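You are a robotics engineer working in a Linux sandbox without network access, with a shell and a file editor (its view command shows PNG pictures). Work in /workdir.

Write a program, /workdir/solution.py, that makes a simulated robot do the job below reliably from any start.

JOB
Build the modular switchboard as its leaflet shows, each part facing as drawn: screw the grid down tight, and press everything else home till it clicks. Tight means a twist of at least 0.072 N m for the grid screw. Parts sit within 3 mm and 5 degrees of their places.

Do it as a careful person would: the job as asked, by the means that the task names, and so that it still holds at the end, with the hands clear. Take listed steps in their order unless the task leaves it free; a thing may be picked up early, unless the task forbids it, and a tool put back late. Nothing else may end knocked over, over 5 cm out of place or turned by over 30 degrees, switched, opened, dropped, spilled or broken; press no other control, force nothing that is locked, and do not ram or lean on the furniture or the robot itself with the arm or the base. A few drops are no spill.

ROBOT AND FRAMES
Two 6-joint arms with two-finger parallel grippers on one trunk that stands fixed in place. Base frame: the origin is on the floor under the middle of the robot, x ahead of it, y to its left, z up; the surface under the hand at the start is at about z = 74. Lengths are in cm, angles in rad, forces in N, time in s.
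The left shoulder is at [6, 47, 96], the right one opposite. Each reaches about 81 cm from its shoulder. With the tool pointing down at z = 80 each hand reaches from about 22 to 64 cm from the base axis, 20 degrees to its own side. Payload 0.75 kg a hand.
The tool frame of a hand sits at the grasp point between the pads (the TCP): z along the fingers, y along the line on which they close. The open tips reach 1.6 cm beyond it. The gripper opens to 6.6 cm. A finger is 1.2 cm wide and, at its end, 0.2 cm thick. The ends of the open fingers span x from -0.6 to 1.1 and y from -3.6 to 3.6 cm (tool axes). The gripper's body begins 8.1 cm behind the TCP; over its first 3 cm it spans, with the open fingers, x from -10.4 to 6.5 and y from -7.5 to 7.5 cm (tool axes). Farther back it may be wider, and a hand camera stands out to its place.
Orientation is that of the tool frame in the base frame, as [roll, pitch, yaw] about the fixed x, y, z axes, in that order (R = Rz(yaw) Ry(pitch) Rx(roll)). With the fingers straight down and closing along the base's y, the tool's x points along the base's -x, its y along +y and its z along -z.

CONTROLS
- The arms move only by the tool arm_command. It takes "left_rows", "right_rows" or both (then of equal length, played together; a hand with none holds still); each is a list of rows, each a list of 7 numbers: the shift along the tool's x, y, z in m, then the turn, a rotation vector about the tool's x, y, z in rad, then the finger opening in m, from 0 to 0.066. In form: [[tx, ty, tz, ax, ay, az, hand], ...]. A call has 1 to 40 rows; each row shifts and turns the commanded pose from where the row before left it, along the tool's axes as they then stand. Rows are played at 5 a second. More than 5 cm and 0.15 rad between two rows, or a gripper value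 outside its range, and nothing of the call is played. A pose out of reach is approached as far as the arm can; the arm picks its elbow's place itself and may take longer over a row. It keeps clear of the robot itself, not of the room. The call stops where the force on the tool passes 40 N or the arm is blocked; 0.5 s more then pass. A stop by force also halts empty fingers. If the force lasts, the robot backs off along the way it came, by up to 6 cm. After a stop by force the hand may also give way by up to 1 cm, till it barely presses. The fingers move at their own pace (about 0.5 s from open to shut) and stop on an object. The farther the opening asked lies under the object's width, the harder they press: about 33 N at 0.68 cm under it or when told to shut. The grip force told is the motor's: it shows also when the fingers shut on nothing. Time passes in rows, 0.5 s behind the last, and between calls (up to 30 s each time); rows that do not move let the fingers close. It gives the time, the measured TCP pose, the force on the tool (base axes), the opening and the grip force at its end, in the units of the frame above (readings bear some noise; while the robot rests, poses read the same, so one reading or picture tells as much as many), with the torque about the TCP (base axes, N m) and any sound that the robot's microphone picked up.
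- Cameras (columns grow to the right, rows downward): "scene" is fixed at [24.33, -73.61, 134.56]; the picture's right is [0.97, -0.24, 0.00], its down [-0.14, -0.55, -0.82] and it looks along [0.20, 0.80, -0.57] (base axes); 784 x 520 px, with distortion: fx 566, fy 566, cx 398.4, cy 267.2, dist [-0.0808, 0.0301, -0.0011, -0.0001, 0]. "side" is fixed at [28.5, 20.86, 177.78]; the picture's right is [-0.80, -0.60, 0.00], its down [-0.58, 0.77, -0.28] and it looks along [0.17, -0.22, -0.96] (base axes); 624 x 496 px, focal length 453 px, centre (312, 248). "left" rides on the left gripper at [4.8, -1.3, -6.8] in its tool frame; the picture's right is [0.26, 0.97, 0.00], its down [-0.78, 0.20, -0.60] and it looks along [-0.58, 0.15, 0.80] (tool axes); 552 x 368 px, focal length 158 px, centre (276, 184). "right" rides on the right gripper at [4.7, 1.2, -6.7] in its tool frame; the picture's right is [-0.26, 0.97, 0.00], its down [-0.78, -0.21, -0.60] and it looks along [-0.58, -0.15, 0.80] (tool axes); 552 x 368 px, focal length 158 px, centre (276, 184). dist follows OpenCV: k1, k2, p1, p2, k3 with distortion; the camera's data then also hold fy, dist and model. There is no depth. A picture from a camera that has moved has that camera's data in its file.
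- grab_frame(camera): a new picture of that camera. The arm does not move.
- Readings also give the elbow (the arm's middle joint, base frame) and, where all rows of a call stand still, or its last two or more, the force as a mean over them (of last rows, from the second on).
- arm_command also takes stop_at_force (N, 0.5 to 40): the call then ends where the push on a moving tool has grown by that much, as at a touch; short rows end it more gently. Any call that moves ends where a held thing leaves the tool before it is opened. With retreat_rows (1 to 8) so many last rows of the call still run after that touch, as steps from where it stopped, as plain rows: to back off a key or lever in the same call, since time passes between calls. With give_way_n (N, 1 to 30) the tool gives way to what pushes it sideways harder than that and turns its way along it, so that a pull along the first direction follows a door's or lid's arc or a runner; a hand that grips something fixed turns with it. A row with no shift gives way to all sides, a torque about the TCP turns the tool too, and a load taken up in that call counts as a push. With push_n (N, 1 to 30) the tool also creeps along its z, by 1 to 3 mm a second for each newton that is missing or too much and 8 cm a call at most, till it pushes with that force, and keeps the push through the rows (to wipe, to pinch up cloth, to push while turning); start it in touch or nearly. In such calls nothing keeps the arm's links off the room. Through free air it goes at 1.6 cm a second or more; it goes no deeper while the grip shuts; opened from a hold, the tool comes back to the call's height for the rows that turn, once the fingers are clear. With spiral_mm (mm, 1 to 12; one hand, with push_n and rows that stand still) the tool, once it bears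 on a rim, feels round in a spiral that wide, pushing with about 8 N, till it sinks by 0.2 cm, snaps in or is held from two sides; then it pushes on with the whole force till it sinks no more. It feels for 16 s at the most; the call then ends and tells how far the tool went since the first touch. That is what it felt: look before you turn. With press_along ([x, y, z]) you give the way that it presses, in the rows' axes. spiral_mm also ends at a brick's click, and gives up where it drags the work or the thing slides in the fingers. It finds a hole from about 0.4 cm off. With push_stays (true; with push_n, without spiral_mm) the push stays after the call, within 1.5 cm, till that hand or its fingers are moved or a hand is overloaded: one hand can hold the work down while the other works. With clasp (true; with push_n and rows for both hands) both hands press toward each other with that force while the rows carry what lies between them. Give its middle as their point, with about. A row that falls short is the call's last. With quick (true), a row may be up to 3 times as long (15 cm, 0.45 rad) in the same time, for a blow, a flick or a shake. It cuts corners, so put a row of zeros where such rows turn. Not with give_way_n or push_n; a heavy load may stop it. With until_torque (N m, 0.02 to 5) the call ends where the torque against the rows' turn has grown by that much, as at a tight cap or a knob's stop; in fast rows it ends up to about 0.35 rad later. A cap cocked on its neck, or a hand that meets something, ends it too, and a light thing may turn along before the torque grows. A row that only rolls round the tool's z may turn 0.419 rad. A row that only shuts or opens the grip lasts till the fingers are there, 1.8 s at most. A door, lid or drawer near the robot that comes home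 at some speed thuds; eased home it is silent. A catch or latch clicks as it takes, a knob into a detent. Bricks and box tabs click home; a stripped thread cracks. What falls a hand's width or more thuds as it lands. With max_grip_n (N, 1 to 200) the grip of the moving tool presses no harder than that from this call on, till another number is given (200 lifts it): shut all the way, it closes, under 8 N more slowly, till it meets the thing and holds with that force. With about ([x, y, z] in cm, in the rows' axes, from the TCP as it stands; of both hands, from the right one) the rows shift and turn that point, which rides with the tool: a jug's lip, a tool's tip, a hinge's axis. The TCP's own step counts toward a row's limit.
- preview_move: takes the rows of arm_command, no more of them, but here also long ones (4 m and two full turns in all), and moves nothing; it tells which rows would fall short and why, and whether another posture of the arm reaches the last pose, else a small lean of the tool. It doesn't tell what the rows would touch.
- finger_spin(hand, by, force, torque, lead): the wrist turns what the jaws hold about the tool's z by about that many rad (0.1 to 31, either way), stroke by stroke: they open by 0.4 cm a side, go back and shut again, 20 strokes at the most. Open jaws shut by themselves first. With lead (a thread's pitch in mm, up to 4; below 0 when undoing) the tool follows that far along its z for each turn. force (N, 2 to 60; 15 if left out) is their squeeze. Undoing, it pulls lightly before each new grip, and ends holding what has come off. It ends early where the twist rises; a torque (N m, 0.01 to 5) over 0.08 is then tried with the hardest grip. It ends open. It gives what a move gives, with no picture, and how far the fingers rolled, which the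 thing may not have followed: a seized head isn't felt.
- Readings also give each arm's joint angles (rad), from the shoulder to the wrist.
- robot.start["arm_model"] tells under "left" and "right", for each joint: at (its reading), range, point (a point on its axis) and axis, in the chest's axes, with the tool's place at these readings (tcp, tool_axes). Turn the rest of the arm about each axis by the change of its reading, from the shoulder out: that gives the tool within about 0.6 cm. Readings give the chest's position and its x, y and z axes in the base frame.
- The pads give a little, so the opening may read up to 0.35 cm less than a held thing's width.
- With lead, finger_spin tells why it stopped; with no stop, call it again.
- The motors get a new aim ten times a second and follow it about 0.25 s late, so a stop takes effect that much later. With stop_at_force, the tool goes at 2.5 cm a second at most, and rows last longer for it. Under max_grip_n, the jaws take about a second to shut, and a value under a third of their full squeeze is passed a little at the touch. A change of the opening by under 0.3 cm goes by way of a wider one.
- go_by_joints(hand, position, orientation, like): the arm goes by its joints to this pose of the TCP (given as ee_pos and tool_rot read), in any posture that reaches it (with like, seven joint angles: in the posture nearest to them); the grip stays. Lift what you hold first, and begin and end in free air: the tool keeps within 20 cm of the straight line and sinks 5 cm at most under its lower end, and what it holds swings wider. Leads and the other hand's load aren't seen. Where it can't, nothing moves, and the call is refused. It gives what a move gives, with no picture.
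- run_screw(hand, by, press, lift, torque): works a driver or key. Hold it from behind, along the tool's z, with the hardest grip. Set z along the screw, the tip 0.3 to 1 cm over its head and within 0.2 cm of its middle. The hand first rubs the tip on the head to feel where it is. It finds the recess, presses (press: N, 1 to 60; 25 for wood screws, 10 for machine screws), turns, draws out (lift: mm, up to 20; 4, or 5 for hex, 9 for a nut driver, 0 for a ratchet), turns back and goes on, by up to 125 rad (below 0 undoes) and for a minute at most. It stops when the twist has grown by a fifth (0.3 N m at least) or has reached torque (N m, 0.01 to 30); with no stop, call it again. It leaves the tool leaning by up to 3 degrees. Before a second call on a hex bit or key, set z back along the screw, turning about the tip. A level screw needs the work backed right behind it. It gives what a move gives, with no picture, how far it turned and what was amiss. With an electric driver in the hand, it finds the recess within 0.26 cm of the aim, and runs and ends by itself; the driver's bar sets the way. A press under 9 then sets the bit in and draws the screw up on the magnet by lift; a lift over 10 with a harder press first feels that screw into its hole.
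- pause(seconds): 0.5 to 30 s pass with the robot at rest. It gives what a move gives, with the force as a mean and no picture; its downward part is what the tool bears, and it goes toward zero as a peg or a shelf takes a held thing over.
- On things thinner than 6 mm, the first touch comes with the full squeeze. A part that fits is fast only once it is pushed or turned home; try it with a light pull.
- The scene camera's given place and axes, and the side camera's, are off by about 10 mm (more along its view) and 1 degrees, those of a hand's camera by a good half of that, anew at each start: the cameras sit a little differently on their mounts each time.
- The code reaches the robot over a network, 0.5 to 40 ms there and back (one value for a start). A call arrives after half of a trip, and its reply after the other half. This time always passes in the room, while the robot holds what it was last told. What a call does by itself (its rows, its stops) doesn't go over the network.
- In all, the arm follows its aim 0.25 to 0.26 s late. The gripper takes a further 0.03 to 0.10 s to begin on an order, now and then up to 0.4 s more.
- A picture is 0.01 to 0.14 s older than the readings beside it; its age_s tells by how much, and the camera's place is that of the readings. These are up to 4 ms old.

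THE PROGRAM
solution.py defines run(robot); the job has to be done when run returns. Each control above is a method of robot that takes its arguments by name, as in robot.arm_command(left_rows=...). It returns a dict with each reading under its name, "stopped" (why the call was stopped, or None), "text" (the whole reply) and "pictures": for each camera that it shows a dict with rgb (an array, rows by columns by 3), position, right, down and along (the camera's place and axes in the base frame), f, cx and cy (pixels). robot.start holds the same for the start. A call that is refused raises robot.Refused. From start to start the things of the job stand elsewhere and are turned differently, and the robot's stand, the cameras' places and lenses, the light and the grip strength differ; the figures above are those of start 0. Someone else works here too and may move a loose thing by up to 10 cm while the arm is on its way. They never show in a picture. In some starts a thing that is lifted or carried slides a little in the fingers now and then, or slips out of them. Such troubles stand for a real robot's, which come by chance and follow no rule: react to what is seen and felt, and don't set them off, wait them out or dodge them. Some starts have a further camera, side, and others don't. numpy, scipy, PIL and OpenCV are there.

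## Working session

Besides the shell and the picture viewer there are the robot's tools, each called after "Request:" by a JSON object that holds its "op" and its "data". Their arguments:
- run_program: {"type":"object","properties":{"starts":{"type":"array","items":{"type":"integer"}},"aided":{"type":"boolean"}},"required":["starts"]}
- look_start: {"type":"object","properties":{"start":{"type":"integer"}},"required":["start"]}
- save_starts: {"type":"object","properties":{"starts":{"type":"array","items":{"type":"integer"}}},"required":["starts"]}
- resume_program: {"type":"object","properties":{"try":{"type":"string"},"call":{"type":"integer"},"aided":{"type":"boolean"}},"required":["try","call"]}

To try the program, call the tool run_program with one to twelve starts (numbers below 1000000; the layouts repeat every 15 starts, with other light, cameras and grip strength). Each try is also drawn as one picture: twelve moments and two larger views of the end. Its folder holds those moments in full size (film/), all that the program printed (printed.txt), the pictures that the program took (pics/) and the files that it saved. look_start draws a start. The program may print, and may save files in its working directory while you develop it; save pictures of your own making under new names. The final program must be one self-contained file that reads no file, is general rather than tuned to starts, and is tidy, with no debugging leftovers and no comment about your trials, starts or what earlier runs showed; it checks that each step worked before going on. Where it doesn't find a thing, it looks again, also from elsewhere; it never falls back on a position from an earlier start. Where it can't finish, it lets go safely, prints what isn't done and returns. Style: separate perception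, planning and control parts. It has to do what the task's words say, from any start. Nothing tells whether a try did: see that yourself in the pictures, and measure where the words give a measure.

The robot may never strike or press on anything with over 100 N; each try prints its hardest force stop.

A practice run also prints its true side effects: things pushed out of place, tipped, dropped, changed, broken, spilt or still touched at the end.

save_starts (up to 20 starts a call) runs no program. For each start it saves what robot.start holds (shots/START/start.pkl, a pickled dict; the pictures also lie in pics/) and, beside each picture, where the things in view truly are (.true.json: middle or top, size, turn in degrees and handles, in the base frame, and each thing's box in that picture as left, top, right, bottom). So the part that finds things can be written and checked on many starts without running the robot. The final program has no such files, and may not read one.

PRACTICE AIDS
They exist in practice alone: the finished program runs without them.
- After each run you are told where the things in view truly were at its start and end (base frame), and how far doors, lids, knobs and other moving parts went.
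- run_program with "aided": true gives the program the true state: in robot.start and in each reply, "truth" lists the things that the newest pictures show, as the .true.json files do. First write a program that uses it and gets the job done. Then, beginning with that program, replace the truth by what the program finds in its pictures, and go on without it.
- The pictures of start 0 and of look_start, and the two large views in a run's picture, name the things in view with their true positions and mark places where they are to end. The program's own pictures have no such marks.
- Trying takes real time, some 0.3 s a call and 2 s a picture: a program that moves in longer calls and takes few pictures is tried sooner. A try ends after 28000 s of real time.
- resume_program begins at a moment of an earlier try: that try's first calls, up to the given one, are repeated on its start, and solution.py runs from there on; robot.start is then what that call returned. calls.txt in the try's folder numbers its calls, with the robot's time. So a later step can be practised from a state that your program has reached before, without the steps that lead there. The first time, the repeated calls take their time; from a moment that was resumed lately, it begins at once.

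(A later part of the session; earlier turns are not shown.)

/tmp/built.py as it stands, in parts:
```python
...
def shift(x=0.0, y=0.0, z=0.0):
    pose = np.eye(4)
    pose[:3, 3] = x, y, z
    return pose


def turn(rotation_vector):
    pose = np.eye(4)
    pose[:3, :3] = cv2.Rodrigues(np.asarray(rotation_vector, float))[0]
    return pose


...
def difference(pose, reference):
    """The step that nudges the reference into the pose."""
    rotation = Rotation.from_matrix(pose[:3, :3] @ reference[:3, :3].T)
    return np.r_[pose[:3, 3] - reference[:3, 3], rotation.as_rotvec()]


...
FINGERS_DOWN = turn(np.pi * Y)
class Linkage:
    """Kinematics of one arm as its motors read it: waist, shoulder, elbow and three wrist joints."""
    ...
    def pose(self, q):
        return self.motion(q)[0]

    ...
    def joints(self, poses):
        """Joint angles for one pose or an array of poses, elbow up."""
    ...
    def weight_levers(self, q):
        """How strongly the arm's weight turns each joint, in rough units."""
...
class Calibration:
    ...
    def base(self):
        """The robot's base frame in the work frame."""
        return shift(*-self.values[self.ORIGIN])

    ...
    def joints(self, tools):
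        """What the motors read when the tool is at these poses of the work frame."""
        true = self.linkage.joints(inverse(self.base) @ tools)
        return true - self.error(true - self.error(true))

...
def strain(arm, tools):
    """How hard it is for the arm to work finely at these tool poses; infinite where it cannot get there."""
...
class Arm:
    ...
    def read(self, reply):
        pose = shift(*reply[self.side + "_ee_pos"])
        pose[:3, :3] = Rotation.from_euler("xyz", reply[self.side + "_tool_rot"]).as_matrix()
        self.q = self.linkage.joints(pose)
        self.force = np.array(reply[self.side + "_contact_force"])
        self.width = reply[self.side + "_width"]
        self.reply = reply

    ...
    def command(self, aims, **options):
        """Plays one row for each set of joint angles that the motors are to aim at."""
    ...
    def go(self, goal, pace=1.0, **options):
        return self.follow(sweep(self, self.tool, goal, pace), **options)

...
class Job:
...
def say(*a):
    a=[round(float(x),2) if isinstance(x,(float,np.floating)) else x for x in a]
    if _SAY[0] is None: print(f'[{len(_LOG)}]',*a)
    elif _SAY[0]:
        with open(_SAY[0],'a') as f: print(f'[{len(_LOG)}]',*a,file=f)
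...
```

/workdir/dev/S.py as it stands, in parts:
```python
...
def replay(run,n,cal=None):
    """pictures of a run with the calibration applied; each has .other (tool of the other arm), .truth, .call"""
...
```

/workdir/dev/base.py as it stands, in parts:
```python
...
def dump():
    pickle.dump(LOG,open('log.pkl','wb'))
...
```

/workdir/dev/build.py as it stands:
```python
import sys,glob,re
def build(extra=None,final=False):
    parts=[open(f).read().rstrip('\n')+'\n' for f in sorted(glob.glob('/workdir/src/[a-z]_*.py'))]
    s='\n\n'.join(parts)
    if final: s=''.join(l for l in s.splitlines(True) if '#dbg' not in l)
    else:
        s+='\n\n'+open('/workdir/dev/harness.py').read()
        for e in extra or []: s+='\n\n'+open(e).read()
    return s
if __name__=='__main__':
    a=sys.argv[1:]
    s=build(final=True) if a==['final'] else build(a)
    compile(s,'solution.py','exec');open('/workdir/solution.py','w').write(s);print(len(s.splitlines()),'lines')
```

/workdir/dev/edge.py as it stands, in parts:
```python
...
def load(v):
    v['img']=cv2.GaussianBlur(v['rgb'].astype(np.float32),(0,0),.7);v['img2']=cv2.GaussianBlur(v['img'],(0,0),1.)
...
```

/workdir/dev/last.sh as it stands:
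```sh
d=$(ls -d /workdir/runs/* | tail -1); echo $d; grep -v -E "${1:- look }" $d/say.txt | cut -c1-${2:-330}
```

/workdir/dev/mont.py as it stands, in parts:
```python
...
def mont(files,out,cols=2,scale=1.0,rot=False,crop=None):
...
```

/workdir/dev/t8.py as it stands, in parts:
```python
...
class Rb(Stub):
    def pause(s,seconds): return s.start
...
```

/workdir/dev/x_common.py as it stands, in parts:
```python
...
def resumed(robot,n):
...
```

```bash
cd /workdir && sh dev/last.sh ' look |lowered|0\.  3\.5\]|-1.2  2.3' 300
```

```text
/workdir/runs/022_start1
[8] press 5 2.1s tip [-3.39  2.34  6.21]  F [-2.8 -3.9  8.4] T [-0.07, -0.07, 0.03] w 2.78 g 0.1 ['heard: snap']
[8] ['stopped', 'text', 'clock', 'chest position', 'chest axes', 'heard', 'truth', 'pictures']
[10]    truth socket module [-3.4  2.3  4.2] foot/top [2.4 5.9] yaw 0.0 tilt 0
[17] press 5 2.2s tip [ 3.41 -1.08  6.21]  F [-6.1 -8.9  7.2] T [0.02, -0.01, -0.02] w 2.78 g 0.1 []
[18] press 10 2.1s tip [ 3.45 -1.04  6.2 ]  F [-3.7 -3.6 11. ] T [-0.24, 0.2, 0.08] w 2.81 g 0.9 []
[19] press 15 2.2s tip [ 3.54 -0.88  6.2 ]  F [-4.6 -7.9 16.8] T [-0.35, 0.31, 0.1] w 2.81 g 1.5 []
[20] press 20 2.1s tip [ 3.7  -0.7   6.21]  F [-3.  -6.1 21.8] T [-0.4, 0.47, 0.19] w 2.86 g 2.7 []
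[21] press 28 2.2s tip [ 3.75 -0.66  6.2 ]  F [ -6.9 -11.7  27.7] T [-0.54, 0.72, 0.24] w 2.94 g 4.9 []
[23]    truth white rocker switch [ 3.3 -1.1  4.2] foot/top [2.4 5.9] yaw 0.0 tilt 0
[23]    truth white rocker switch [3.3 1.2 4.2] foot/top [2.4 5.9] yaw 0.0 tilt 0
[26] press 5 2.1s tip [3.78 0.71 6.2 ]  F [4.3 0.9 7.3] T [-0.22, 0.07, 0.02] w 2.78 g 0.1 []
[27] press 10 2.2s tip [3.88 0.81 6.17]  F [ 1.3 -3.8 12.5] T [-0.32, 0.25, 0.05] w 2.78 g 0.5 []
[28] press 15 2.1s tip [3.9  0.83 6.16]  F [-0.7 -6.6 17.3] T [-0.42, 0.36, 0.13] w 2.81 g 0.6 []
[29] press 20 2.2s tip [3.93 0.86 6.16]  F [-2.8 -8.9 22.1] T [-0.51, 0.38, 0.24] w 2.83 g 2.1 []
[30] press 28 2.1s tip [3.96 0.9  6.15]  F [ -8.4 -18.   29.7] T [-0.65, 0.62, 0.35] w 2.89 g 3.7 []
[32]    truth white rocker switch [ 3.4 -0.9  4.2] foot/top [2.4 5.9] yaw 0.0 tilt 0
[32]    truth white rocker switch [3.4 1.3 4.2] foot/top [2.4 5.9] yaw 0.0 tilt 0
[35] press 5 2.1s tip [ 1.58 -3.35  6.12]  F [0.4 8.9 6.5] T [-0.14, 0.02, 0.02] w 2.7 g 0.0 []
[36] press 10 2.2s tip [ 1.65 -3.31  6.12]  F [-4.9  3.8 11.3] T [-0.13, -0.08, -0.04] w 2.67 g 0.0 []
[37] press 15 2.1s tip [ 1.7  -3.3   6.09]  F [-5.2  2.  16.1] T [-0.3, 0.0, -0.05] w 2.65 g 0.0 []
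[38] press 20 2.1s tip [ 1.75 -3.28  6.08]  F [-9.7 -3.5 21.4] T [-0.38, -0.01, -0.13] w 2.59 g 0.1 []
[39] press 28 2.2s tip [ 1.83 -3.21  6.04]  F [-13.3  -7.1  29.7] T [-0.54, -0.1, -0.23] w 2.54 g 0.0 []
[41]    truth fan regulator [ 3.5 -4.6  5. ] foot/top [2.4 7.6] yaw 0.0 tilt 10
[41] PLAN cover left 9.2 take z [-0.   -0.59 -0.81] put z [-0.   -0.59 -0.81] q [ 0.76  0.68  1.52  0.81  0.66 -1.4 ]
[50] grip tip [11.54 26.77  2.6 ]  F [1.9 0.5 5.6] T [0.24, 0.24, -0.22] w 1.94 g 33.4 []
[55]    see  held [-0.08 -0.05 -0.16][-0.1  0.4 -0.2] 92 96 box [ 0.03  0.06 -0.01] y-0.2 t0.2 220 267 off goal [-0.23  0.13  4.45][ 1.1 -0.   0. ]
[61]    see  held [-0. -0. -0.][ 0.1 -0.1  0.1] 90 96 box [0.08 0.15 0.07] y-0.3 t0.5 212 259 off goal [-0.1   0.04  1.42][-0.3 -0.   0.3]
[62] spiral tip [ 0.15 -0.15  6.24]  F [-2.3  2.9  4. ] T [-0.06, -0.16, 0.15] w 1.94 g 32.7 ['the left tool went since the first touch: [-0.1, 0.17, -0.07]', 'stopped in row 2 (left hand): it sank and bears again, or is held from two sides; the commanded pose is now the measured one']
[63]    see  held [-0. -0.  0.][ 0.2 -0.   0.5] 87 94 box [-0.02  0.15  0.05] y-0.7 t0.4 121 206 off goal [ 0.12 -0.02  0.98][-1.8 -1.6  3.4]
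[63]    truth white cover plate [0.1 0.  6.3] foot/top [5.4 7.2] yaw 3.0 tilt 2
[64] open tip [ 0.1  -0.26  6.34]  F [ 2.3 -2.4 -0.1] T [0.02, 0.08, -0.13] w 2.86 g 0.1 []
[66]    truth white cover plate [0.1 0.  6.2] foot/top [5.  7.4] yaw 2.0 tilt 4
[66] clock 572.9
[73] press 10 2.1s tip [0.04 8.86 5.97]  F [-1.2  1.4 12. ] T [-0.01, 0.34, -0.13] w 5.99 g 1.0 []
[74] press 15 2.1s tip [0.06 8.84 5.97]  F [-2.6  3.5 16.7] T [0.1, 0.55, -0.16] w 6.02 g 1.7 []
[75] press 20 2.2s tip [0.09 8.81 5.97]  F [-2.4  4.4 21.6] T [0.21, 0.78, -0.22] w 6.02 g 2.3 []
[76] press 28 2.1s tip [0.19 8.7  5.95]  F [-5.2  7.  29.2] T [0.2, 1.09, -0.29] w 6.05 g 3.7 []
[78]    truth white cover plate [0.  0.  6.1] foot/top [5.  7.2] yaw 2.0 tilt 4
[81] press 10 2.1s tip [ 0.31 -9.14  5.93]  F [ 1.9 -2.  12.3] T [0.24, -0.18, 0.08] w 5.91 g 0.0 []
[82] press 15 2.2s tip [ 0.37 -9.36  5.92]  F [-1.3  3.8 15.7] T [0.22, 0.05, 0.05] w 5.91 g 0.0 []
[83] press 20 2.1s tip [ 0.42 -9.53  5.93]  F [-3.2  6.3 20.1] T [0.2, 0.46, -0.15] w 5.97 g 0.7 []
[84] press 28 2.2s tip [ 0.5  -9.79  5.92]  F [-3.1  9.2 27.4] T [0.23, 0.94, -0.48] w 6.05 g 3.4 []
[86]    truth white cover plate [ 0.  -1.   5.3] foot/top [5.  5.7] yaw 0.0 tilt 0
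[86] PLAN knob right 0.6 take z [ 0.08  0.14 -0.99] put z [ 0.08  0.14 -0.99] q [ 0.86  0.85  1.02  0.04  1.11 -0.19]
[94] grip tip [ 16.44 -36.84   1.72]  F [ 0.6 -1.7  7.2] T [-0.05, 0.0, 0.03] w 2.7 g 0.0 ['stopped in row 1 (right hand): the force on the tool passed its limit at 56 N (the readings are from after the stop); the commanded pose is now the measured one']
[99]    see  held [0.09 0.   0.04][ 0.  -0.3 -0. ] 5 31 box [-0.    0.19  0.13] y-0.9 t0.3 220 297 off goal [-0.74 -0.2   4.37][-0.1  0.9  0.7]
[105]    see  held [ 0.01 -0.   -0.01][ 0.2  0.5 -0. ] 9 31 box [-0.01  0.21  0.11] y-0.8 t0.4 230 314 off goal [ 0.03 -0.12  1.21][-0.8  0.2 -0.1]
[106] spiral tip [ 4.36 -4.01  6.13]  F [7.  9.7 7.5] T [-0.09, 0.04, 0.02] w 0.0 g 23.3 ['the right tool went since the first touch: [0.51, 0.16, -0.32]', 'heard: pop, snap']
[107]    see  held [-0.03 -0.01 -0.04][-0.2  0.1  0. ] 19 30 box [0.04 0.25 0.09] y-0.5 t0.4 203 303 off goal [ 0.93  0.07 -1.56][ 0.5 -0.2 -0.2]
[107]    truth black regulator knob [ 15.7 -36.4   0.7] foot/top [0.  1.5] yaw 183.0 tilt 0
[108] open tip [ 5.74 -4.98  6.25]  F [4.6 1.5 1.2] T [0.03, 0.08, -0.02] w 3.46 g 0.0 ['heard: pop']
[110]    truth black regulator knob [ 15.7 -36.4   0.7] foot/top [0.  1.5] yaw 183.0 tilt 0
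[110] clock 659.4
[114] press 10 2.1s tip [ 3.95 -4.18  7.08]  F [ 1.3 -0.6 12.2] T [-0.2, 0.19, 0.02] w 1.05 g 1.3 ['heard: snap']
[114] ['stopped', 'text', 'clock', 'chest position', 'chest axes', 'heard', 'stops so far', 'truth', 'pictures']
[116]    truth black regulator knob [ 15.7 -36.4   0.7] foot/top [0.  1.5] yaw 183.0 tilt 0
[116] real 318.71 cpu 6.09
```

```bash
cd /workdir && python3 -m dev.calls 022 8-9 21-25 30-34 39-40 88-94 | cut -c1-200; grep -n "lowered" runs/022*/say.txt | cut -c1-110;  cat > dev/t9.py <<'E'
from dev.S import *
P={p.call:p for p in replay('022',1)};print(list(P))
mont([P[c].raw[0:300,76:476] for c in (41,51,61,66,list(P)[-7],list(P)[-1])],'v/a.png',3,1.1)
E
python3 -m dev.t9
```

```text
8 8 [0. 0. 0.] {'push_n': 5, 'press_along': [0.30782816939394725, -0.001340791864344234, 0.9514410230827488]} [36.89, 4.19, 83.0] [ 0.97  0.82  1.09  0.22  0.96 -0.69] [-2.8, -3.9, 8.4] 2.78 ['heard: 
9 4 [-1.64  0.01 -4.72] {} [36.5, 3.65, 85.47] [ 0.97  0.79  1.06  0.21  1.06 -0.67] [0.1, 0.1, -4.3] 2.78 []
21 8 [0. 0. 0.] {'push_n': 28, 'press_along': [0.33098971213194633, 0.01528058338222304, 0.9435106328146549]} [44.02, 1.13, 82.99] [ 0.83  0.88  0.98  0.26  1.01 -0.83] [-6.9, -11.7, 27.7] 2.94 []
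22 4 [-1.76 -0.09 -4.67] {} [43.39, 0.87, 83.94] [ 0.84  0.89  0.93  0.24  1.1  -0.81] [-4.2, -5.0, -0.8] 2.78 []
24 3 [-0.99  0.45  2.6 ] {} [43.97, 2.21, 83.02] [ 0.85  0.98  0.78  0.21  1.17 -0.75] [-6.7, -10.8, 5.3] 2.78 []
25 2 [-0.53  0.24  0.17] {} [44.08, 2.57, 83.02] [ 0.85  0.97  0.81  0.23  1.12 -0.78] [4.8, 0.8, 6.5] 2.78 []
30 8 [0. 0. 0.] {'push_n': 28, 'press_along': [0.32112634670573514, 0.012837316040446042, 0.9469493506879368]} [44.24, 2.73, 82.95] [ 0.85  0.96  0.83  0.24  1.09 -0.8 ] [-8.4, -18.0, 29.7] 2.89 []
31 4 [-1.71 -0.08 -4.7 ] {} [42.48, 3.21, 83.75] [ 0.87  0.96  0.8   0.23  1.17 -0.77] [-3.0, -4.0, -1.5] 2.78 []
33 5 [5.71 0.68 0.71] {} [41.02, -0.07, 82.95] [ 0.89  0.9   0.92  0.13  1.21 -0.76] [3.2, 10.1, 4.5] 2.78 []
34 3 [ 1.64 -1.76 -0.25] {} [41.81, -1.21, 82.89] [ 0.87  0.87  0.98  0.12  1.17 -0.74] [1.1, 9.7, 3.1] 2.73 []
39 8 [0. 0. 0.] {'push_n': 28, 'press_along': [0.16495741928182459, 0.0038428451293943456, 0.9862932030411606]} [42.07, -1.1, 82.81] [ 0.87  0.86  1.    0.12  1.14 -0.72] [-13.3, -7.1, 29.7] 2.54 []
40 4 [-0.92 -0.05 -4.91] {} [42.06, -1.82, 83.88] [ 0.86  0.86  0.96  0.11  1.22 -0.73] [-4.4, 1.2, -2.7] 2.78 ['heard: pop']
88 15 [-22.17   0.85  26.02] {} [56.23, -36.72, 78.63] [ 0.16  0.72  1.42  0.13  0.91 -0.93] [-6.4, 0.0, 2.4] 3.78 []
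90 2 [-1.07  1.09  0.8 ] {} [56.57, -35.03, 78.56] [ 0.18  0.72  1.43  0.16  0.88 -0.94] [1.6, 0.1, 2.0] 3.78 []
91 2 [0.1  0.65 0.93] {} [56.54, -35.08, 78.42] [ 0.18  0.72  1.44  0.16  0.85 -0.94] [0.9, -2.2, 14.1] 3.81 []
92 2 [0.08 0.65 1.03] {} [56.54, -35.07, 78.41] [ 0.19  0.72  1.44  0.16  0.85 -0.93] [-5.7, -3.5, 22.3] 3.81 []
93 2 [0.11 0.64 1.17] {} [56.55, -35.06, 78.39] [ 0.19  0.72  1.44  0.16  0.85 -0.93] [-6.7, -5.5, 30.9] 3.78 []
94 4 [0. 0. 0.] {'max_grip_n': 200} [56.68, -34.86, 78.49] [ 0.19  0.72  1.44  0.15  0.85 -0.93] [0.6, -1.7, 7.2] 2.7 ['stopped in row 1 (right hand): the force on the tool passed its limit at 56 N (t
1:[7] lowered tip [-3.44  2.27  6.42] [-0.09  0.02  0.02][-0.1  0.1  0.2] F [1.1 1.7 1.9] T [-0.17, 0.03, 0.03
5:[16] lowered tip [ 3.42 -1.08  6.25] [ 0.07  0.04 -0.15][ 0.4 -0.2 -0.1] F [1.1 1.3 3.6] T [0.12, -0.03, -0.
15:[25] lowered tip [3.79 0.7  6.22] [ 0.43 -0.43 -0.18][-0.1 -0.2 -0.1] F [4.8 0.8 6.5] T [-0.21, 0.06, 0.06]
25:[34] lowered tip [ 1.55 -3.35  6.13] [-1.8   1.15 -0.27][-0.2  0.4  0.8] F [1.1 9.7 3.1] T [0.04, 0.05, 0.0
34:[49] lowered tip [11.54 26.74  2.69] [-0.06  0.03  0.09][-0.2 -0.1 -0.2] F [0.3 0.  3. ] T [0.02, 0.11, -0.
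37:[60] lowered tip [ 0.03 -0.11  6.71] [-0.03  0.12 -0.1 ][0.  0.1 0.4] F [0.  1.  2.5] T [0.06, 0.08, -0.13]
45:[72] lowered tip [-0.08  8.96  6.21] [-0.09 -0.04  0.01][-0.  -0.2  0. ] F [-0.1 -0.8  1.6] T [0.07, 0.02, 
51:[80] lowered tip [ 0.24 -8.86  5.95] [ 0.25  0.13 -0.25][0.2 0.5 0.7] F [ 6.  -7.4  4.5] T [0.17, -0.13, 0.
59:[93] lowered tip [ 16.3  -37.03   1.62] [ 0.73 -0.61  1.17][ 0.1 -1.2 -0.5] F [-6.7 -5.5 30.9] T [0.11, 0.7
62:[104] lowered tip [ 3.43 -4.2   8.97] [ 0.03 -0.05 -0.21][-0.3 -0.  -0. ] F [1.9 1.7 1.8] T [-0.1, 0.11, 0.
70:[113] lowered tip [ 3.41 -4.77  8.07] [ 0.06 -0.27  0.07][-0.1  0.2 -0.1] F [ 3.5  5.  -2.2] T [-0.12, 0.03
[10, 23, 32, 41, 44, 51, 53, 55, 61, 63, 66, 78, 86, 89, 95, 97, 99, 105, 107, 110, 116]
```

View /workdir/v/a.png

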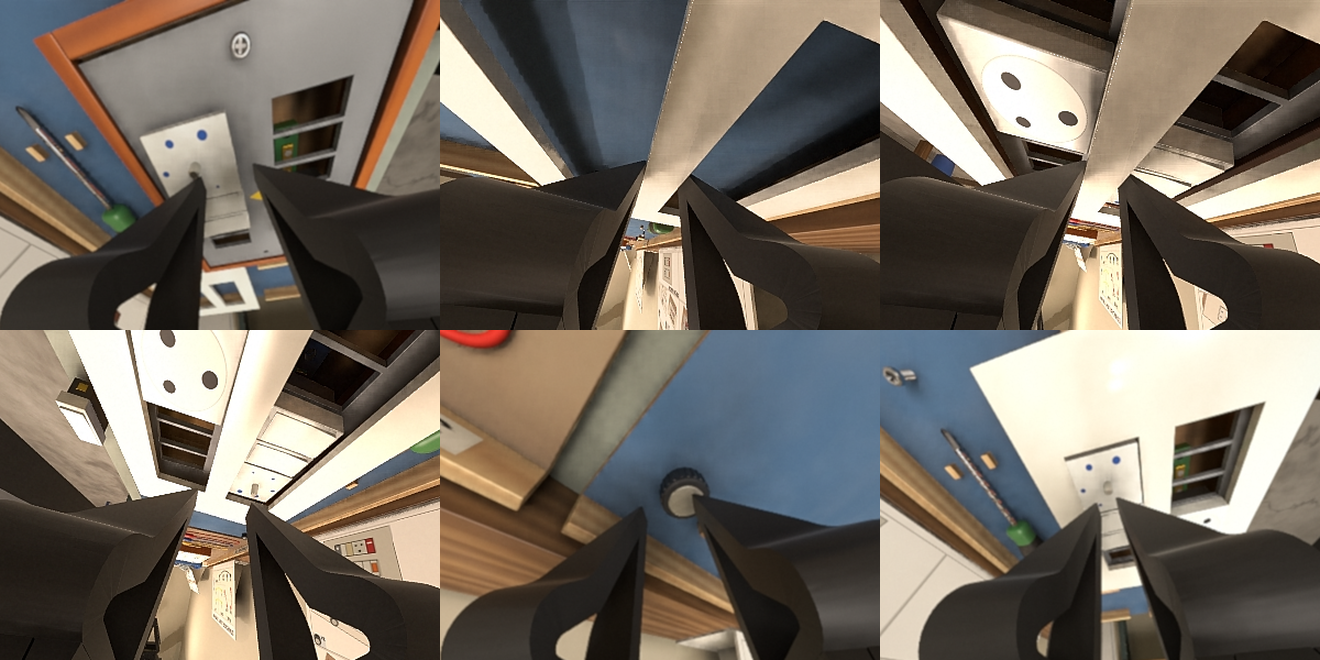

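```bash
cd /workdir && cat > dev/x5.py <<'E'
def experiment(robot):
    J=resumed(robot,1);L,R=J.arms;arm=R
    def gbj(q,tag):
        T=arm.linkage.pose(q);t=arm.reply['clock'];q0=arm.q
        try: arm.read(robot.go_by_joints(hand=arm.side,position=T[:3,3].tolist(),orientation=Rotation.from_matrix(T[:3,:3]).as_euler('xyz').tolist(),like=np.insert(q,2,0).tolist()))
        except robot.Refused: return
        arm.lead=q-arm.q
        say(tag,f'{arm.reply["clock"]-t:.1f}s','asked',((q-q0)*1e3).round(),'lead',(arm.lead*1e3).round(),difference(arm.linkage.pose(arm.q),T)[:3],arm.force,arm.reply['stopped'])
    g=shift(-2,-8,14)@FINGERS_DOWN;Q=arm.calibration.joints
    gbj(Q(g),'far');say(arm.reply['text'][-300:]);gbj(Q(g),'same');gbj(arm.q,'here')
    for d in ((0,0,3),(0,0,0),(0,0,-1),(0,0,-2),(.3,0,-2),(-.3,0,-2),(0,.3,-2),(0,-.3,-2),(2,2,-2),(0,0,-2),(-2,-2,-2),(0,0,-2)): gbj(Q(shift(*d)@g),d)
    arm.read(robot.pause(seconds=3));say((Q(shift(0,0,-2)@g)-arm.q)*1e3)
    arm.read(robot.pause(seconds=6));say((Q(shift(0,0,-2)@g)-arm.q)*1e3)
E
python3 dev/build.py dev/x_common.py dev/x5.py
```

```text
1099 lines
```

Request:
{"op": "resume_program", "data": {"try": "007_start1", "call": 64, "aided": false}}

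```text
start 1: the program ran to its end; ended at 140 s after 18 calls; force stops 0; side effects: none; picture: runs/023_start1/film.png
truly, at the start (base frame, cm): grey module grid middle [36.2, 29.0, 77.6], turned -90.0 degrees; blue neutral bar middle [52.2, -18.5, 75.9], turned -90.0 degrees; green earth bar middle [57.2, -18.5, 75.9], turned -90.0 degrees; grid screw middle [46.6, -26.8, 76.1], turned 159.0 degrees; grid screw middle [54.9, -10.8, 76.1], turned 31.0 degrees; amber indicator module middle [36.4, -33.0, 76.9], turned 134.0 degrees; white rocker switch middle [30.6, -13.4, 76.9], turned -138.0 degrees; white rocker switch middle [40.0, -27.4, 76.9], turned -90.0 degrees; white rocker switch middle [26.7, -6.2, 75.7], turned -2.0 degrees; fan regulator middle [51.6, -26.8, 77.4], turned -89.0 degrees; red power switch middle [32.5, -27.4, 76.9], turned -90.0 degrees; socket module middle [42.3, -20.7, 76.9], turned -10.0 degrees; cream blank module middle [29.3, -36.9, 76.9], turned 103.0 degrees; white rocker switch middle [43.4, -14.3, 76.9], turned -132.0 degrees; grey bell push middle [33.8, -22.0, 76.9], turned 25.0 degrees; white cover plate middle [51.8, 29.0, 77.7], turned -90.0 degrees
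truly, at the end (base frame, cm): grey module grid middle [36.2, 29.0, 77.6], turned -90.0 degrees; blue neutral bar middle [52.2, -18.5, 75.9], turned -90.0 degrees; green earth bar middle [57.2, -18.5, 75.9], turned -90.0 degrees; grid screw middle [46.6, -26.8, 76.1], turned 159.0 degrees; grid screw middle [54.9, -10.8, 76.1], turned 31.0 degrees; amber indicator module middle [36.4, -33.0, 76.9], turned 134.0 degrees; white rocker switch middle [30.6, -13.4, 76.9], turned -138.0 degrees; white rocker switch middle [40.0, -27.4, 76.9], turned -90.0 degrees; white rocker switch middle [26.7, -6.2, 75.7], turned -2.0 degrees; fan regulator middle [51.6, -26.8, 77.4], turned -89.0 degrees; red power switch middle [32.5, -27.4, 76.9], turned -90.0 degrees; socket module middle [42.3, -20.7, 76.9], turned -10.0 degrees; cream blank module middle [29.3, -36.9, 76.9], turned 103.0 degrees; white rocker switch middle [43.4, -14.3, 76.9], turned -132.0 degrees; grey bell push middle [33.8, -22.0, 76.9], turned 25.0 degrees; white cover plate middle [51.8, 29.0, 77.7], turned -90.0 degrees
```

```bash
cd /workdir && sh dev/last.sh ' look |lowered|0\.  3\.5\]|-1.2  2.3' 300
```

```text
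/workdir/runs/023_start1
[2] far 1.7s asked [ 924.  870. -666.  -24. -215.  924.] lead [ -4.  -6. -17.   0.  -3.   4.] [-0.52 -0.34 -0.81] [-4.9 -5.8 -0.4] None
[2] -5.8, -0.4]
right_ft_torque: [-0.07, 0.14, -0.03]
right_width: 6.59
right_grip_force: 0.1
right_joint angles: [0.908, 0.654, 0.0, 1.185, 0.005, 1.316, 0.909]
right_elbow: [20.08, -28.9, 116.21]
chest position: [-0.01, -0.0, 96.0]
chest axes: [[1.0, 0.0001, 0.0], [-0.0001, 1.0, 0.0], [0.0, 0.0, 1.0]]
[3] same 0.8s asked [ -4.  -6. -17.   0.  -3.   4.] lead [ -3.  -7. -15.   1.  -1.   2.] [-0.41 -0.31 -0.81] [-5.6 -5.4  0.7] None
[4] here 0.8s asked [0. 0. 0. 0. 0. 0.] lead [-0. -9.  1.  1.  1. -1.] [-0.01 -0.02 -0.42] [-0.2 -1.2  2.1] None
[5] (0, 0, 3) 0.8s asked [ -3. -40. -74.   2.  83.   1.] lead [ -2. -37. -16.   0.   2.   4.] [-0.42 -0.38 -2.37] [ 0.4  0.5 -2.3] None
[6] (0, 0, 0) 0.8s asked [ -2. -13.  44.   0. -82.   4.] lead [ -2. -13.   4.   1.  -9.   4.] [-0.16 -0.07 -0.53] [1.1 2.6 1.4] None
[7] (0, 0, -1) 0.8s asked [ -2.  -3.  21.   1. -35.   4.] lead [-2. -4. -3.  0. -1. -1.] [-0.16 -0.05 -0.31] [0.6 0.4 3.3] None
[8] (0, 0, -2) 0.8s asked [ -2.   6.  12.   0. -27.  -1.] lead [ -2. -10.   5.  -0.  -6.  -1.] [-0.12  0.01 -0.38] [0.8 1.  2.8] None
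[9] (0.3, 0, -2) 0.7s asked [-6. -3. -7. -0. -1. -5.] lead [ -4.  -7. -10.  -1.   2.  -5.] [-0.38 -0.11 -0.69] [-3.4 -4.6  0.1] None
[10] (-0.3, 0, -2) 0.8s asked [  5. -21.  15.  -1.  -9.   4.] lead [  4. -22.   4.   1.  -4.  -1.] [ 0.05 -0.28 -1.05] [2.6 4.3 0.2] None
[11] (0, 0.3, -2) 0.8s asked [  3.  -7. -25.   1.   8.  -2.] lead [  3.  -6. -18.   0.   5.  -1.] [-0.18 -0.49 -0.85] [-5.2 -5.6  0.1] None
[12] (0, -0.3, -2) 0.8s asked [ -4. -24.  14.   0. -10.  -8.] lead [ -4. -24.   5.   1.  -5.  -6.] [-0.28  0.   -1.1 ] [2.2 4.7 0.4] None
[13] (2, 2, -2) 1.0s asked [  -7.   99. -222.    1.   99.   -9.] lead [ -3.  -6. -19.   1.   5.  -6.] [-0.4  -0.25 -0.87] [-5.3 -7.4 -0.4] None
[14] (0, 0, -2) 0.9s asked [   3. -120.  192.    1.  -91.    0.] lead [  3. -38.   4.   1.  -6.   1.] [-0.09 -0.4  -1.88] [ 6.6  7.5 -1.8] None
[15] (-2, -2, -2) 1.0s asked [  10. -137.  180.    1.  -83.    8.] lead [  3. -34.   2.   1.  -4.   1.] [-0.12 -0.38 -1.65] [ 5.   7.4 -1.5] None
[16] (0, 0, -2) 0.9s asked [  -4.   64. -174.    1.   73.   -6.] lead [ -4.  -6. -17.   0.   3.  -6.] [-0.46 -0.27 -0.8 ] [-5.4 -5.  -0.1] None
[17] [ -4.4   -7.25 -13.23   1.92   1.73  -6.81]
[18] [ -3.26  -8.13 -11.96   0.66   2.94  -5.28]
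[18] real 22.77 cpu 0.07
```

```bash
cd /workdir && cat > dev/x6.py <<'E'
def experiment(robot):
    J=Job(robot);rng=np.random.default_rng(int(robot.start['right_ee_pos'][0]*100));D=[]
    for a in J.arms: a.go(shift(z=4)@a.tool);a.go(a.rest)
    def gbj(q,tag):
        T=arm.linkage.pose(q);q0=arm.q
        arm.read(robot.go_by_joints(hand=arm.side,position=T[:3,3].tolist(),orientation=Rotation.from_matrix(T[:3,:3]).as_euler('xyz').tolist(),like=np.insert(q,2,0).tolist()))
        arm.lead=q-arm.q;D.append((arm.side,tag,q0,q,arm.q))
    for arm in J.arms:
        K=arm.linkage;o=np.sign(K.shoulder[1]);n=0
        while n<9:
            T=shift(rng.uniform(28,52),o*rng.uniform(-8,35),rng.uniform(88,92))@turn([*rng.normal(0,.2,2),0])@turn(rng.uniform(-2,2)*Z)@FINGERS_DOWN
            if not strain(arm,arm.calibration.base@T)<3: continue
            n+=1;arm.go(arm.calibration.base@shift(z=4)@T,keep_lead=False)
            gbj(K.joints(shift(z=4)@T),'sync')
            for rows in (3,10):
                for d in ([0,0,-3],[*rng.normal(0,1.5,2),0],[0,0,4]):
                    C=K.pose(arm.q+arm.lead);q0=arm.q;A=[K.joints(shift(*np.array(d)*(i+1)/rows)@C) for i in range(rows)]
                    arm.command(A);D.append((arm.side,f'rows{rows}',q0,A[-1],arm.q))
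                gbj(K.joints(shift(z=4)@T),'sync')
            s=rng.choice([-1,1],6)
            for sg in (1,-1):
                gbj(arm.q+arm.lead+sg*s*np.array([.015,.04,.03,.02,.02,.02]),'big')
                for k in range(3): gbj(arm.q+arm.lead+sg*s*.004,'step')
        arm.go(arm.rest)
    _pk.dump(D,open('fric.pkl','wb'))
E
python3 dev/build.py dev/x_common.py dev/x6.py
```

```text
1111 lines
```

Request:
{"op": "run_program", "data": {"starts": [1,0,5], "aided": true}}

```text
start 1: the program ran to its end; ended at 436 s after 330 calls; force stops 0; side effects: none; picture: runs/024_start1/film.png
truly, at the start (base frame, cm): grey module grid middle [36.2, 29.0, 77.6], turned -90.0 degrees; blue neutral bar middle [52.2, -18.5, 75.9], turned -90.0 degrees; green earth bar middle [57.2, -18.5, 75.9], turned -90.0 degrees; grid screw middle [46.6, -26.8, 76.1], turned 159.0 degrees; grid screw middle [54.9, -10.8, 76.1], turned 31.0 degrees; amber indicator module middle [36.4, -33.0, 76.9], turned 134.0 degrees; white rocker switch middle [30.6, -13.4, 76.9], turned -138.0 degrees; white rocker switch middle [40.0, -27.4, 76.9], turned -90.0 degrees; white rocker switch middle [26.7, -6.2, 75.7], turned -2.0 degrees; fan regulator middle [51.6, -26.8, 77.4], turned -89.0 degrees; red power switch middle [32.5, -27.4, 76.9], turned -90.0 degrees; socket module middle [42.3, -20.7, 76.9], turned -10.0 degrees; cream blank module middle [29.3, -36.9, 76.9], turned 103.0 degrees; white rocker switch middle [43.4, -14.3, 76.9], turned -132.0 degrees; grey bell push middle [33.8, -22.0, 76.9], turned 25.0 degrees; white cover plate middle [51.8, 29.0, 77.7], turned -90.0 degrees
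truly, at the end (base frame, cm): grey module grid middle [36.2, 29.0, 77.6], turned -90.0 degrees; blue neutral bar middle [52.2, -18.5, 75.9], turned -90.0 degrees; green earth bar middle [57.2, -18.5, 75.9], turned -90.0 degrees; grid screw middle [46.6, -26.8, 76.1], turned 159.0 degrees; grid screw middle [54.9, -10.8, 76.1], turned 31.0 degrees; amber indicator module middle [36.4, -33.0, 76.9], turned 134.0 degrees; white rocker switch middle [30.6, -13.4, 76.9], turned -138.0 degrees; white rocker switch middle [40.0, -27.4, 76.9], turned -90.0 degrees; white rocker switch middle [26.7, -6.2, 75.7], turned -2.0 degrees; fan regulator middle [51.6, -26.8, 77.4], turned -89.0 degrees; red power switch middle [32.5, -27.4, 76.9], turned -90.0 degrees; socket module middle [42.3, -20.7, 76.9], turned -10.0 degrees; cream blank module middle [29.3, -36.9, 76.9], turned 103.0 degrees; white rocker switch middle [43.4, -14.3, 76.9], turned -132.0 degrees; grey bell push middle [33.8, -22.0, 76.9], turned 25.0 degrees; white cover plate middle [51.8, 29.0, 77.7], turned -90.0 degrees

start 0: the program ran to its end; ended at 433 s after 330 calls; force stops 0; side effects: none; picture: runs/024_start0/film.png
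truly, at the start (base frame, cm): grey module grid middle [46.2, 29.0, 77.6], turned -90.0 degrees; blue neutral bar middle [63.4, -24.4, 75.9], turned 100.0 degrees; green earth bar middle [64.2, -16.2, 75.9], turned 2.0 degrees; grid screw middle [36.2, -9.9, 74.9], turned 55.0 degrees; grid screw middle [51.0, -24.6, 76.1], turned -160.0 degrees; amber indicator module middle [44.2, -21.4, 76.9], turned 79.0 degrees; white rocker switch middle [48.7, -15.3, 76.9], turned -62.0 degrees; white rocker switch middle [42.2, -14.8, 76.9], turned -164.0 degrees; white rocker switch middle [38.3, -32.8, 76.9], turned 166.0 degrees; fan regulator middle [58.2, -33.0, 77.4], turned -90.0 degrees; red power switch middle [44.9, -34.1, 76.9], turned 104.0 degrees; socket module middle [56.7, -26.5, 76.9], turned -178.0 degrees; cream blank module middle [50.9, -34.8, 76.9], turned 155.0 degrees; white rocker switch middle [54.9, -19.7, 76.9], turned -4.0 degrees; grey bell push middle [38.5, -21.8, 76.9], turned 4.0 degrees; white cover plate middle [61.8, 29.0, 77.7], turned -90.0 degrees
truly, at the end (base frame, cm): grey module grid middle [46.2, 29.0, 77.6], turned -90.0 degrees; blue neutral bar middle [63.4, -24.4, 75.9], turned 100.0 degrees; green earth bar middle [64.2, -16.2, 75.9], turned 2.0 degrees; grid screw middle [36.2, -9.9, 74.9], turned 55.0 degrees; amber indicator module middle [44.2, -21.4, 76.9], turned 79.0 degrees; white rocker switch middle [48.7, -15.3, 76.9], turned -62.0 degrees; white rocker switch middle [42.2, -14.8, 76.9], turned -164.0 degrees; white rocker switch middle [38.3, -32.8, 76.9], turned 166.0 degrees; fan regulator middle [58.2, -33.0, 77.4], turned -90.0 degrees; red power switch middle [44.9, -34.1, 76.9], turned 104.0 degrees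; socket module middle [56.7, -26.5, 76.9], turned -178.0 degrees; cream blank module middle [50.9, -34.8, 76.9], turned 155.0 degrees; white rocker switch middle [54.9, -19.7, 76.9], turned -4.0 degrees; grey bell push middle [38.5, -21.8, 76.9], turned 4.0 degrees; white cover plate middle [61.8, 29.0, 77.7], turned -90.0 degrees; black regulator knob middle [56.1, -12.3, 75.9], turned -59.0 degrees

start 5: the program ran to its end; ended at 426 s after 330 calls; force stops 0; side effects: none; picture: runs/024_start5/film.png
truly, at the start (base frame, cm): grey module grid middle [36.2, 34.0, 77.6], turned -90.0 degrees; blue neutral bar middle [49.8, -8.9, 75.9], turned -54.0 degrees; green earth bar middle [57.2, -13.5, 75.9], turned -90.0 degrees; grid screw middle [56.4, -7.3, 76.1], turned 125.0 degrees; grid screw middle [53.4, -22.3, 76.1], turned 45.0 degrees; amber indicator module middle [43.7, -11.8, 76.9], turned -166.0 degrees; white rocker switch middle [30.6, -13.7, 76.9], turned -137.0 degrees; white rocker switch middle [26.9, -3.1, 75.7], turned -179.0 degrees; white rocker switch middle [32.5, -28.6, 76.9], turned -90.0 degrees; fan regulator middle [48.2, -28.0, 77.4], turned -90.0 degrees; red power switch middle [36.5, -15.6, 76.9], turned 12.0 degrees; socket module middle [45.2, -22.2, 76.9], turned -90.0 degrees; cream blank module middle [40.0, -28.6, 76.9], turned -90.0 degrees; white rocker switch middle [39.2, -22.5, 76.9], turned -156.0 degrees; grey bell push middle [28.5, 5.1, 76.9], turned -176.0 degrees; white cover plate middle [51.8, 34.0, 77.7], turned -90.0 degrees
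truly, at the end (base frame, cm): grey module grid middle [36.2, 34.0, 77.6], turned -90.0 degrees; blue neutral bar middle [49.8, -8.9, 75.9], turned -54.0 degrees; green earth bar middle [57.2, -13.5, 75.9], turned -90.0 degrees; grid screw middle [56.4, -7.3, 76.1], turned 125.0 degrees; grid screw middle [53.4, -22.3, 76.1], turned 45.0 degrees; amber indicator module middle [43.7, -11.8, 76.9], turned -166.0 degrees; white rocker switch middle [30.6, -13.7, 76.9], turned -137.0 degrees; white rocker switch middle [26.9, -3.1, 75.7], turned -179.0 degrees; white rocker switch middle [32.5, -28.6, 76.9], turned -90.0 degrees; fan regulator middle [48.2, -28.0, 77.4], turned -90.0 degrees; red power switch middle [36.5, -15.6, 76.9], turned 12.0 degrees; socket module middle [45.2, -22.2, 76.9], turned -90.0 degrees; cream blank module middle [40.0, -28.6, 76.9], turned -90.0 degrees; white rocker switch middle [39.2, -22.5, 76.9], turned -156.0 degrees; grey bell push middle [28.5, 5.1, 76.9], turned -176.0 degrees; white cover plate middle [51.8, 34.0, 77.7], turned -90.0 degrees
```

```bash
cd /workdir; tail -n3 runs/024*/say.txt
```

```text
==> runs/024_start0/say.txt <==
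[330] real 351.13 cpu 1.31

==> runs/024_start1/say.txt <==
[330] real 358.77 cpu 1.28

==> runs/024_start5/say.txt <==
[330] real 345.8 cpu 1.28
```

```bash
cd /workdir && cat > dev/t12.py <<'E'
from dev.S import *
np.set_printoptions(precision=1)
ALL=[]
for n in (0,1,5):
    D=pickle.load(open(f'runs/024_start{n}/fric.pkl','rb'));st=pickle.load(open(f'shots/{n}/start.pkl','rb'))
    for side in ('left','right'):
        K=Linkage(st,side);E=[d for d in D if d[0]==side]
        tag=np.array([d[1] for d in E]);q0,A,q=(np.array([d[i] for d in E]) for i in (2,3,4));lead=(A-q)*1e3;dq=(q-q0)*1e3;W=K.weight_levers(q)
        ALL.append((tag,lead,dq,W,np.r_[np.zeros((1,6)),np.diff(A,axis=0)*1e3]));s=f'{n} {side[0]} '
        for j in range(6):
            m=np.isin(tag,('sync','big'))&(abs(dq[:,j])>5)
            s+=' | '+' '.join(f'{lead[m&(dq[:,j]*g>0),j].mean():5.1f}±{lead[m&(dq[:,j]*g>0),j].std():.1f}' for g in (-1,1))
        print(s)
tag,lead,dq,W,dA=(np.concatenate(x) for x in zip(*ALL))
for t in ('sync','big','step','rows3','rows10'):
    s=f'{t:6}'
    for j in range(6):
        m=(tag==t)&(abs(dq[:,j])>(2.5 if t=='step' else 5))
        s+=' | '+' '.join(f'{lead[m&(dq[:,j]*g>0),j].mean():5.1f}±{lead[m&(dq[:,j]*g>0),j].std():.1f}' for g in (-1,1))
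    print(s)
for j in range(6):
    m=np.isin(tag,('sync','big'))&(abs(dq[:,j])>5);sg=np.sign(dq[m,j]);Xx=np.c_[np.ones(m.sum()),W[m,j],sg,sg*abs(W[m,j])]
    c=np.linalg.lstsq(Xx,lead[m,j],rcond=None)[0];m2=tag=='step';x=dq[m2,j]*np.sign(dA[m2,j])
    print(j,c,(lead[m,j]-Xx@c).std().round(1),'W',W[m,j].min().round(2),W[m,j].max().round(2),'step',np.percentile(x,[5,25,50,75,95]))
E
python3 -m dev.t12 2>&1 | grep -v -i -E "warn|ret|arr"
```

```text
0 l  |  -1.6±1.1   1.7±1.8 | -30.4±5.2  -3.7±2.0 | -13.8±2.2  -0.7±3.1 |  -2.6±2.5   2.5±1.8 |  -3.5±3.2   2.7±2.5 |  -4.4±1.6   3.0±3.5
0 r  |  -2.3±1.3   1.4±1.7 | -29.6±6.4  -2.8±2.5 | -15.4±2.6   2.3±2.9 |  -3.0±1.9   5.9±2.0 |  -5.7±3.6   3.1±2.9 |  -3.7±3.1   2.5±2.2
1 l  |  -1.1±1.3   1.1±1.4 | -32.5±4.2  -4.9±1.5 | -13.8±2.9   0.8±2.8 |  -2.5±1.6   4.4±2.0 |  -4.5±3.0   3.8±1.7 |  -2.7±2.6   3.1±2.9
1 r  |  -1.9±1.5   1.9±1.7 | -34.4±3.3  -5.0±2.6 | -15.6±3.8   0.2±3.7 |  -1.4±2.0   4.3±2.6 |  -1.8±4.0   3.1±3.5 |  -4.0±2.8   1.9±2.5
5 l  |  -3.2±0.9   2.1±1.9 | -33.8±4.3  -4.7±2.1 | -15.9±2.7   0.2±3.3 |  -3.0±2.5   3.3±1.5 |  -3.4±2.4   2.9±3.3 |  -3.0±4.0   2.8±2.6
5 r  |  -1.2±1.1   0.8±2.1 | -33.2±7.9  -3.8±3.8 | -16.1±4.7   2.2±4.8 |  -2.9±2.9   4.2±2.3 |  -4.9±2.9   2.8±3.9 |  -3.0±2.9   3.6±2.9
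sync   |  -1.5±1.5   1.0±1.9 | -33.1±6.0  -4.3±2.8 | -14.5±3.8   1.6±3.5 |  -2.7±2.0   4.8±2.1 |  -4.0±3.4   1.7±2.9 |  -3.5±2.6   2.7±2.7
big    |  -2.2±1.3   1.9±1.7 | -31.3±5.4  -4.0±2.5 | -15.6±3.1  -0.1±3.6 |  -2.6±2.4   4.1±2.3 |  -3.9±3.6   3.5±3.0 |  -3.5±3.3   3.0±3.0
step   |  -2.3±1.4   2.4±1.5 | -30.6±6.0  -5.7±4.1 | -13.0±3.7  -2.6±3.1 |  -1.5±2.5   2.3±2.6 |  -1.8±3.6   1.5±3.6 |  -1.6±2.9   1.4±3.3
rows3  |  -2.3±1.5   2.3±1.7 | -28.3±6.3  -3.1±8.2 | -17.9±16.5   0.1±4.3 |  -1.2±2.8   2.8±3.0 |  -4.3±3.7   5.3±8.8 |  -2.7±3.0   2.5±3.6
rows10 |  -2.5±1.5   3.4±2.0 | -30.3±6.4  -4.5±4.0 | -15.4±6.7   0.1±4.7 |  -1.0±2.3   2.9±2.5 |  -4.1±3.4   3.6±4.1 |  -2.6±2.4   2.9±3.0
0 [-0.2  0.   1.7  0. ] 1.6 W 0.0 0.0 step [0.5 2.2 3.7 5.1 7.2]
1 [  2.4 -12.5   4.5   5.7] 2.2 W 0.98 2.2 step [0.4 2.3 4.3 5.9 8.4]
2 [-16.    9.2  20.9 -13.6] 3.5 W 0.8 1.02 step [-0.1  2.   4.2  6.9 10.9]
3 [ 0.6 -7.3  3.5 -1.4] 2.1 W -0.32 0.28 step [-0.4  1.6  3.9  6.2  9.9]
4 [-0.4 -2.4  3.1  3.1] 3.3 W -0.48 0.46 step [-0.8  1.7  3.9  6.6 10.9]
5 [-0.3  0.   3.2  0. ] 2.9 W 0.0 0.0 step [-1.3  1.5  3.8  6.7 11.5]
```

```bash
cd /workdir && cat > dev/t12.py <<'E'
from dev.S import *
np.set_printoptions(precision=2)
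SAG=np.array([0,-11.2,-7.6,-7,-2.4,0])*1e-3;B0=np.array([2,4.5,4,3.3,3.4,3.2])*1e-3;B1=np.array([0,5.7,4,0,2,0])*1e-3
R={}
for n in (0,1,5):
    D=pickle.load(open(f'runs/024_start{n}/fric.pkl','rb'));st=pickle.load(open(f'shots/{n}/start.pkl','rb'))
    for side,tag,q0,A,q in D:
        K=Linkage(st,side);W=K.weight_levers(q);b=B0+B1*abs(W);c=A-SAG*W
        if tag=='sync' and abs(q-q0).max()<.02: continue
        pr=np.clip(q0,c-b,c+b);d=difference(K.pose(q),K.pose(pr));h=turn(-K.sense*q[0]*Z)[:3,:3]
        R.setdefault(tag,[]).append(np.r_[h@d[:3],np.degrees(h@d[3:])])
for t,v in R.items(): print(t,len(v),np.median(v,0),1.48*np.median(abs(np.array(v)),0),np.percentile(abs(np.array(v)),95,axis=0))
E
python3 -m dev.t12 2>&1
```

```text
rows3 162 [-0.03 -0.01  0.    0.01 -0.    0.01] [0.07 0.04 0.07 0.09 0.16 0.12] [0.16 0.11 0.19 0.19 0.27 0.23]
sync 100 [-0.    0.    0.   -0.    0.02 -0.02] [0.05 0.05 0.05 0.06 0.1  0.14] [0.09 0.16 0.1  0.12 0.24 0.26]
rows10 162 [-0.03  0.    0.   -0.    0.   -0.02] [0.08 0.06 0.08 0.06 0.11 0.13] [0.15 0.13 0.26 0.16 0.33 0.24]
big 108 [-0.02 -0.    0.01 -0.01  0.01  0.01] [0.05 0.04 0.04 0.13 0.15 0.16] [0.07 0.09 0.09 0.2  0.25 0.25]
step 324 [-0.02 -0.01  0.    0.    0.02  0.  ] [0.05 0.07 0.06 0.14 0.16 0.17] [0.13 0.13 0.13 0.23 0.37 0.29]
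```

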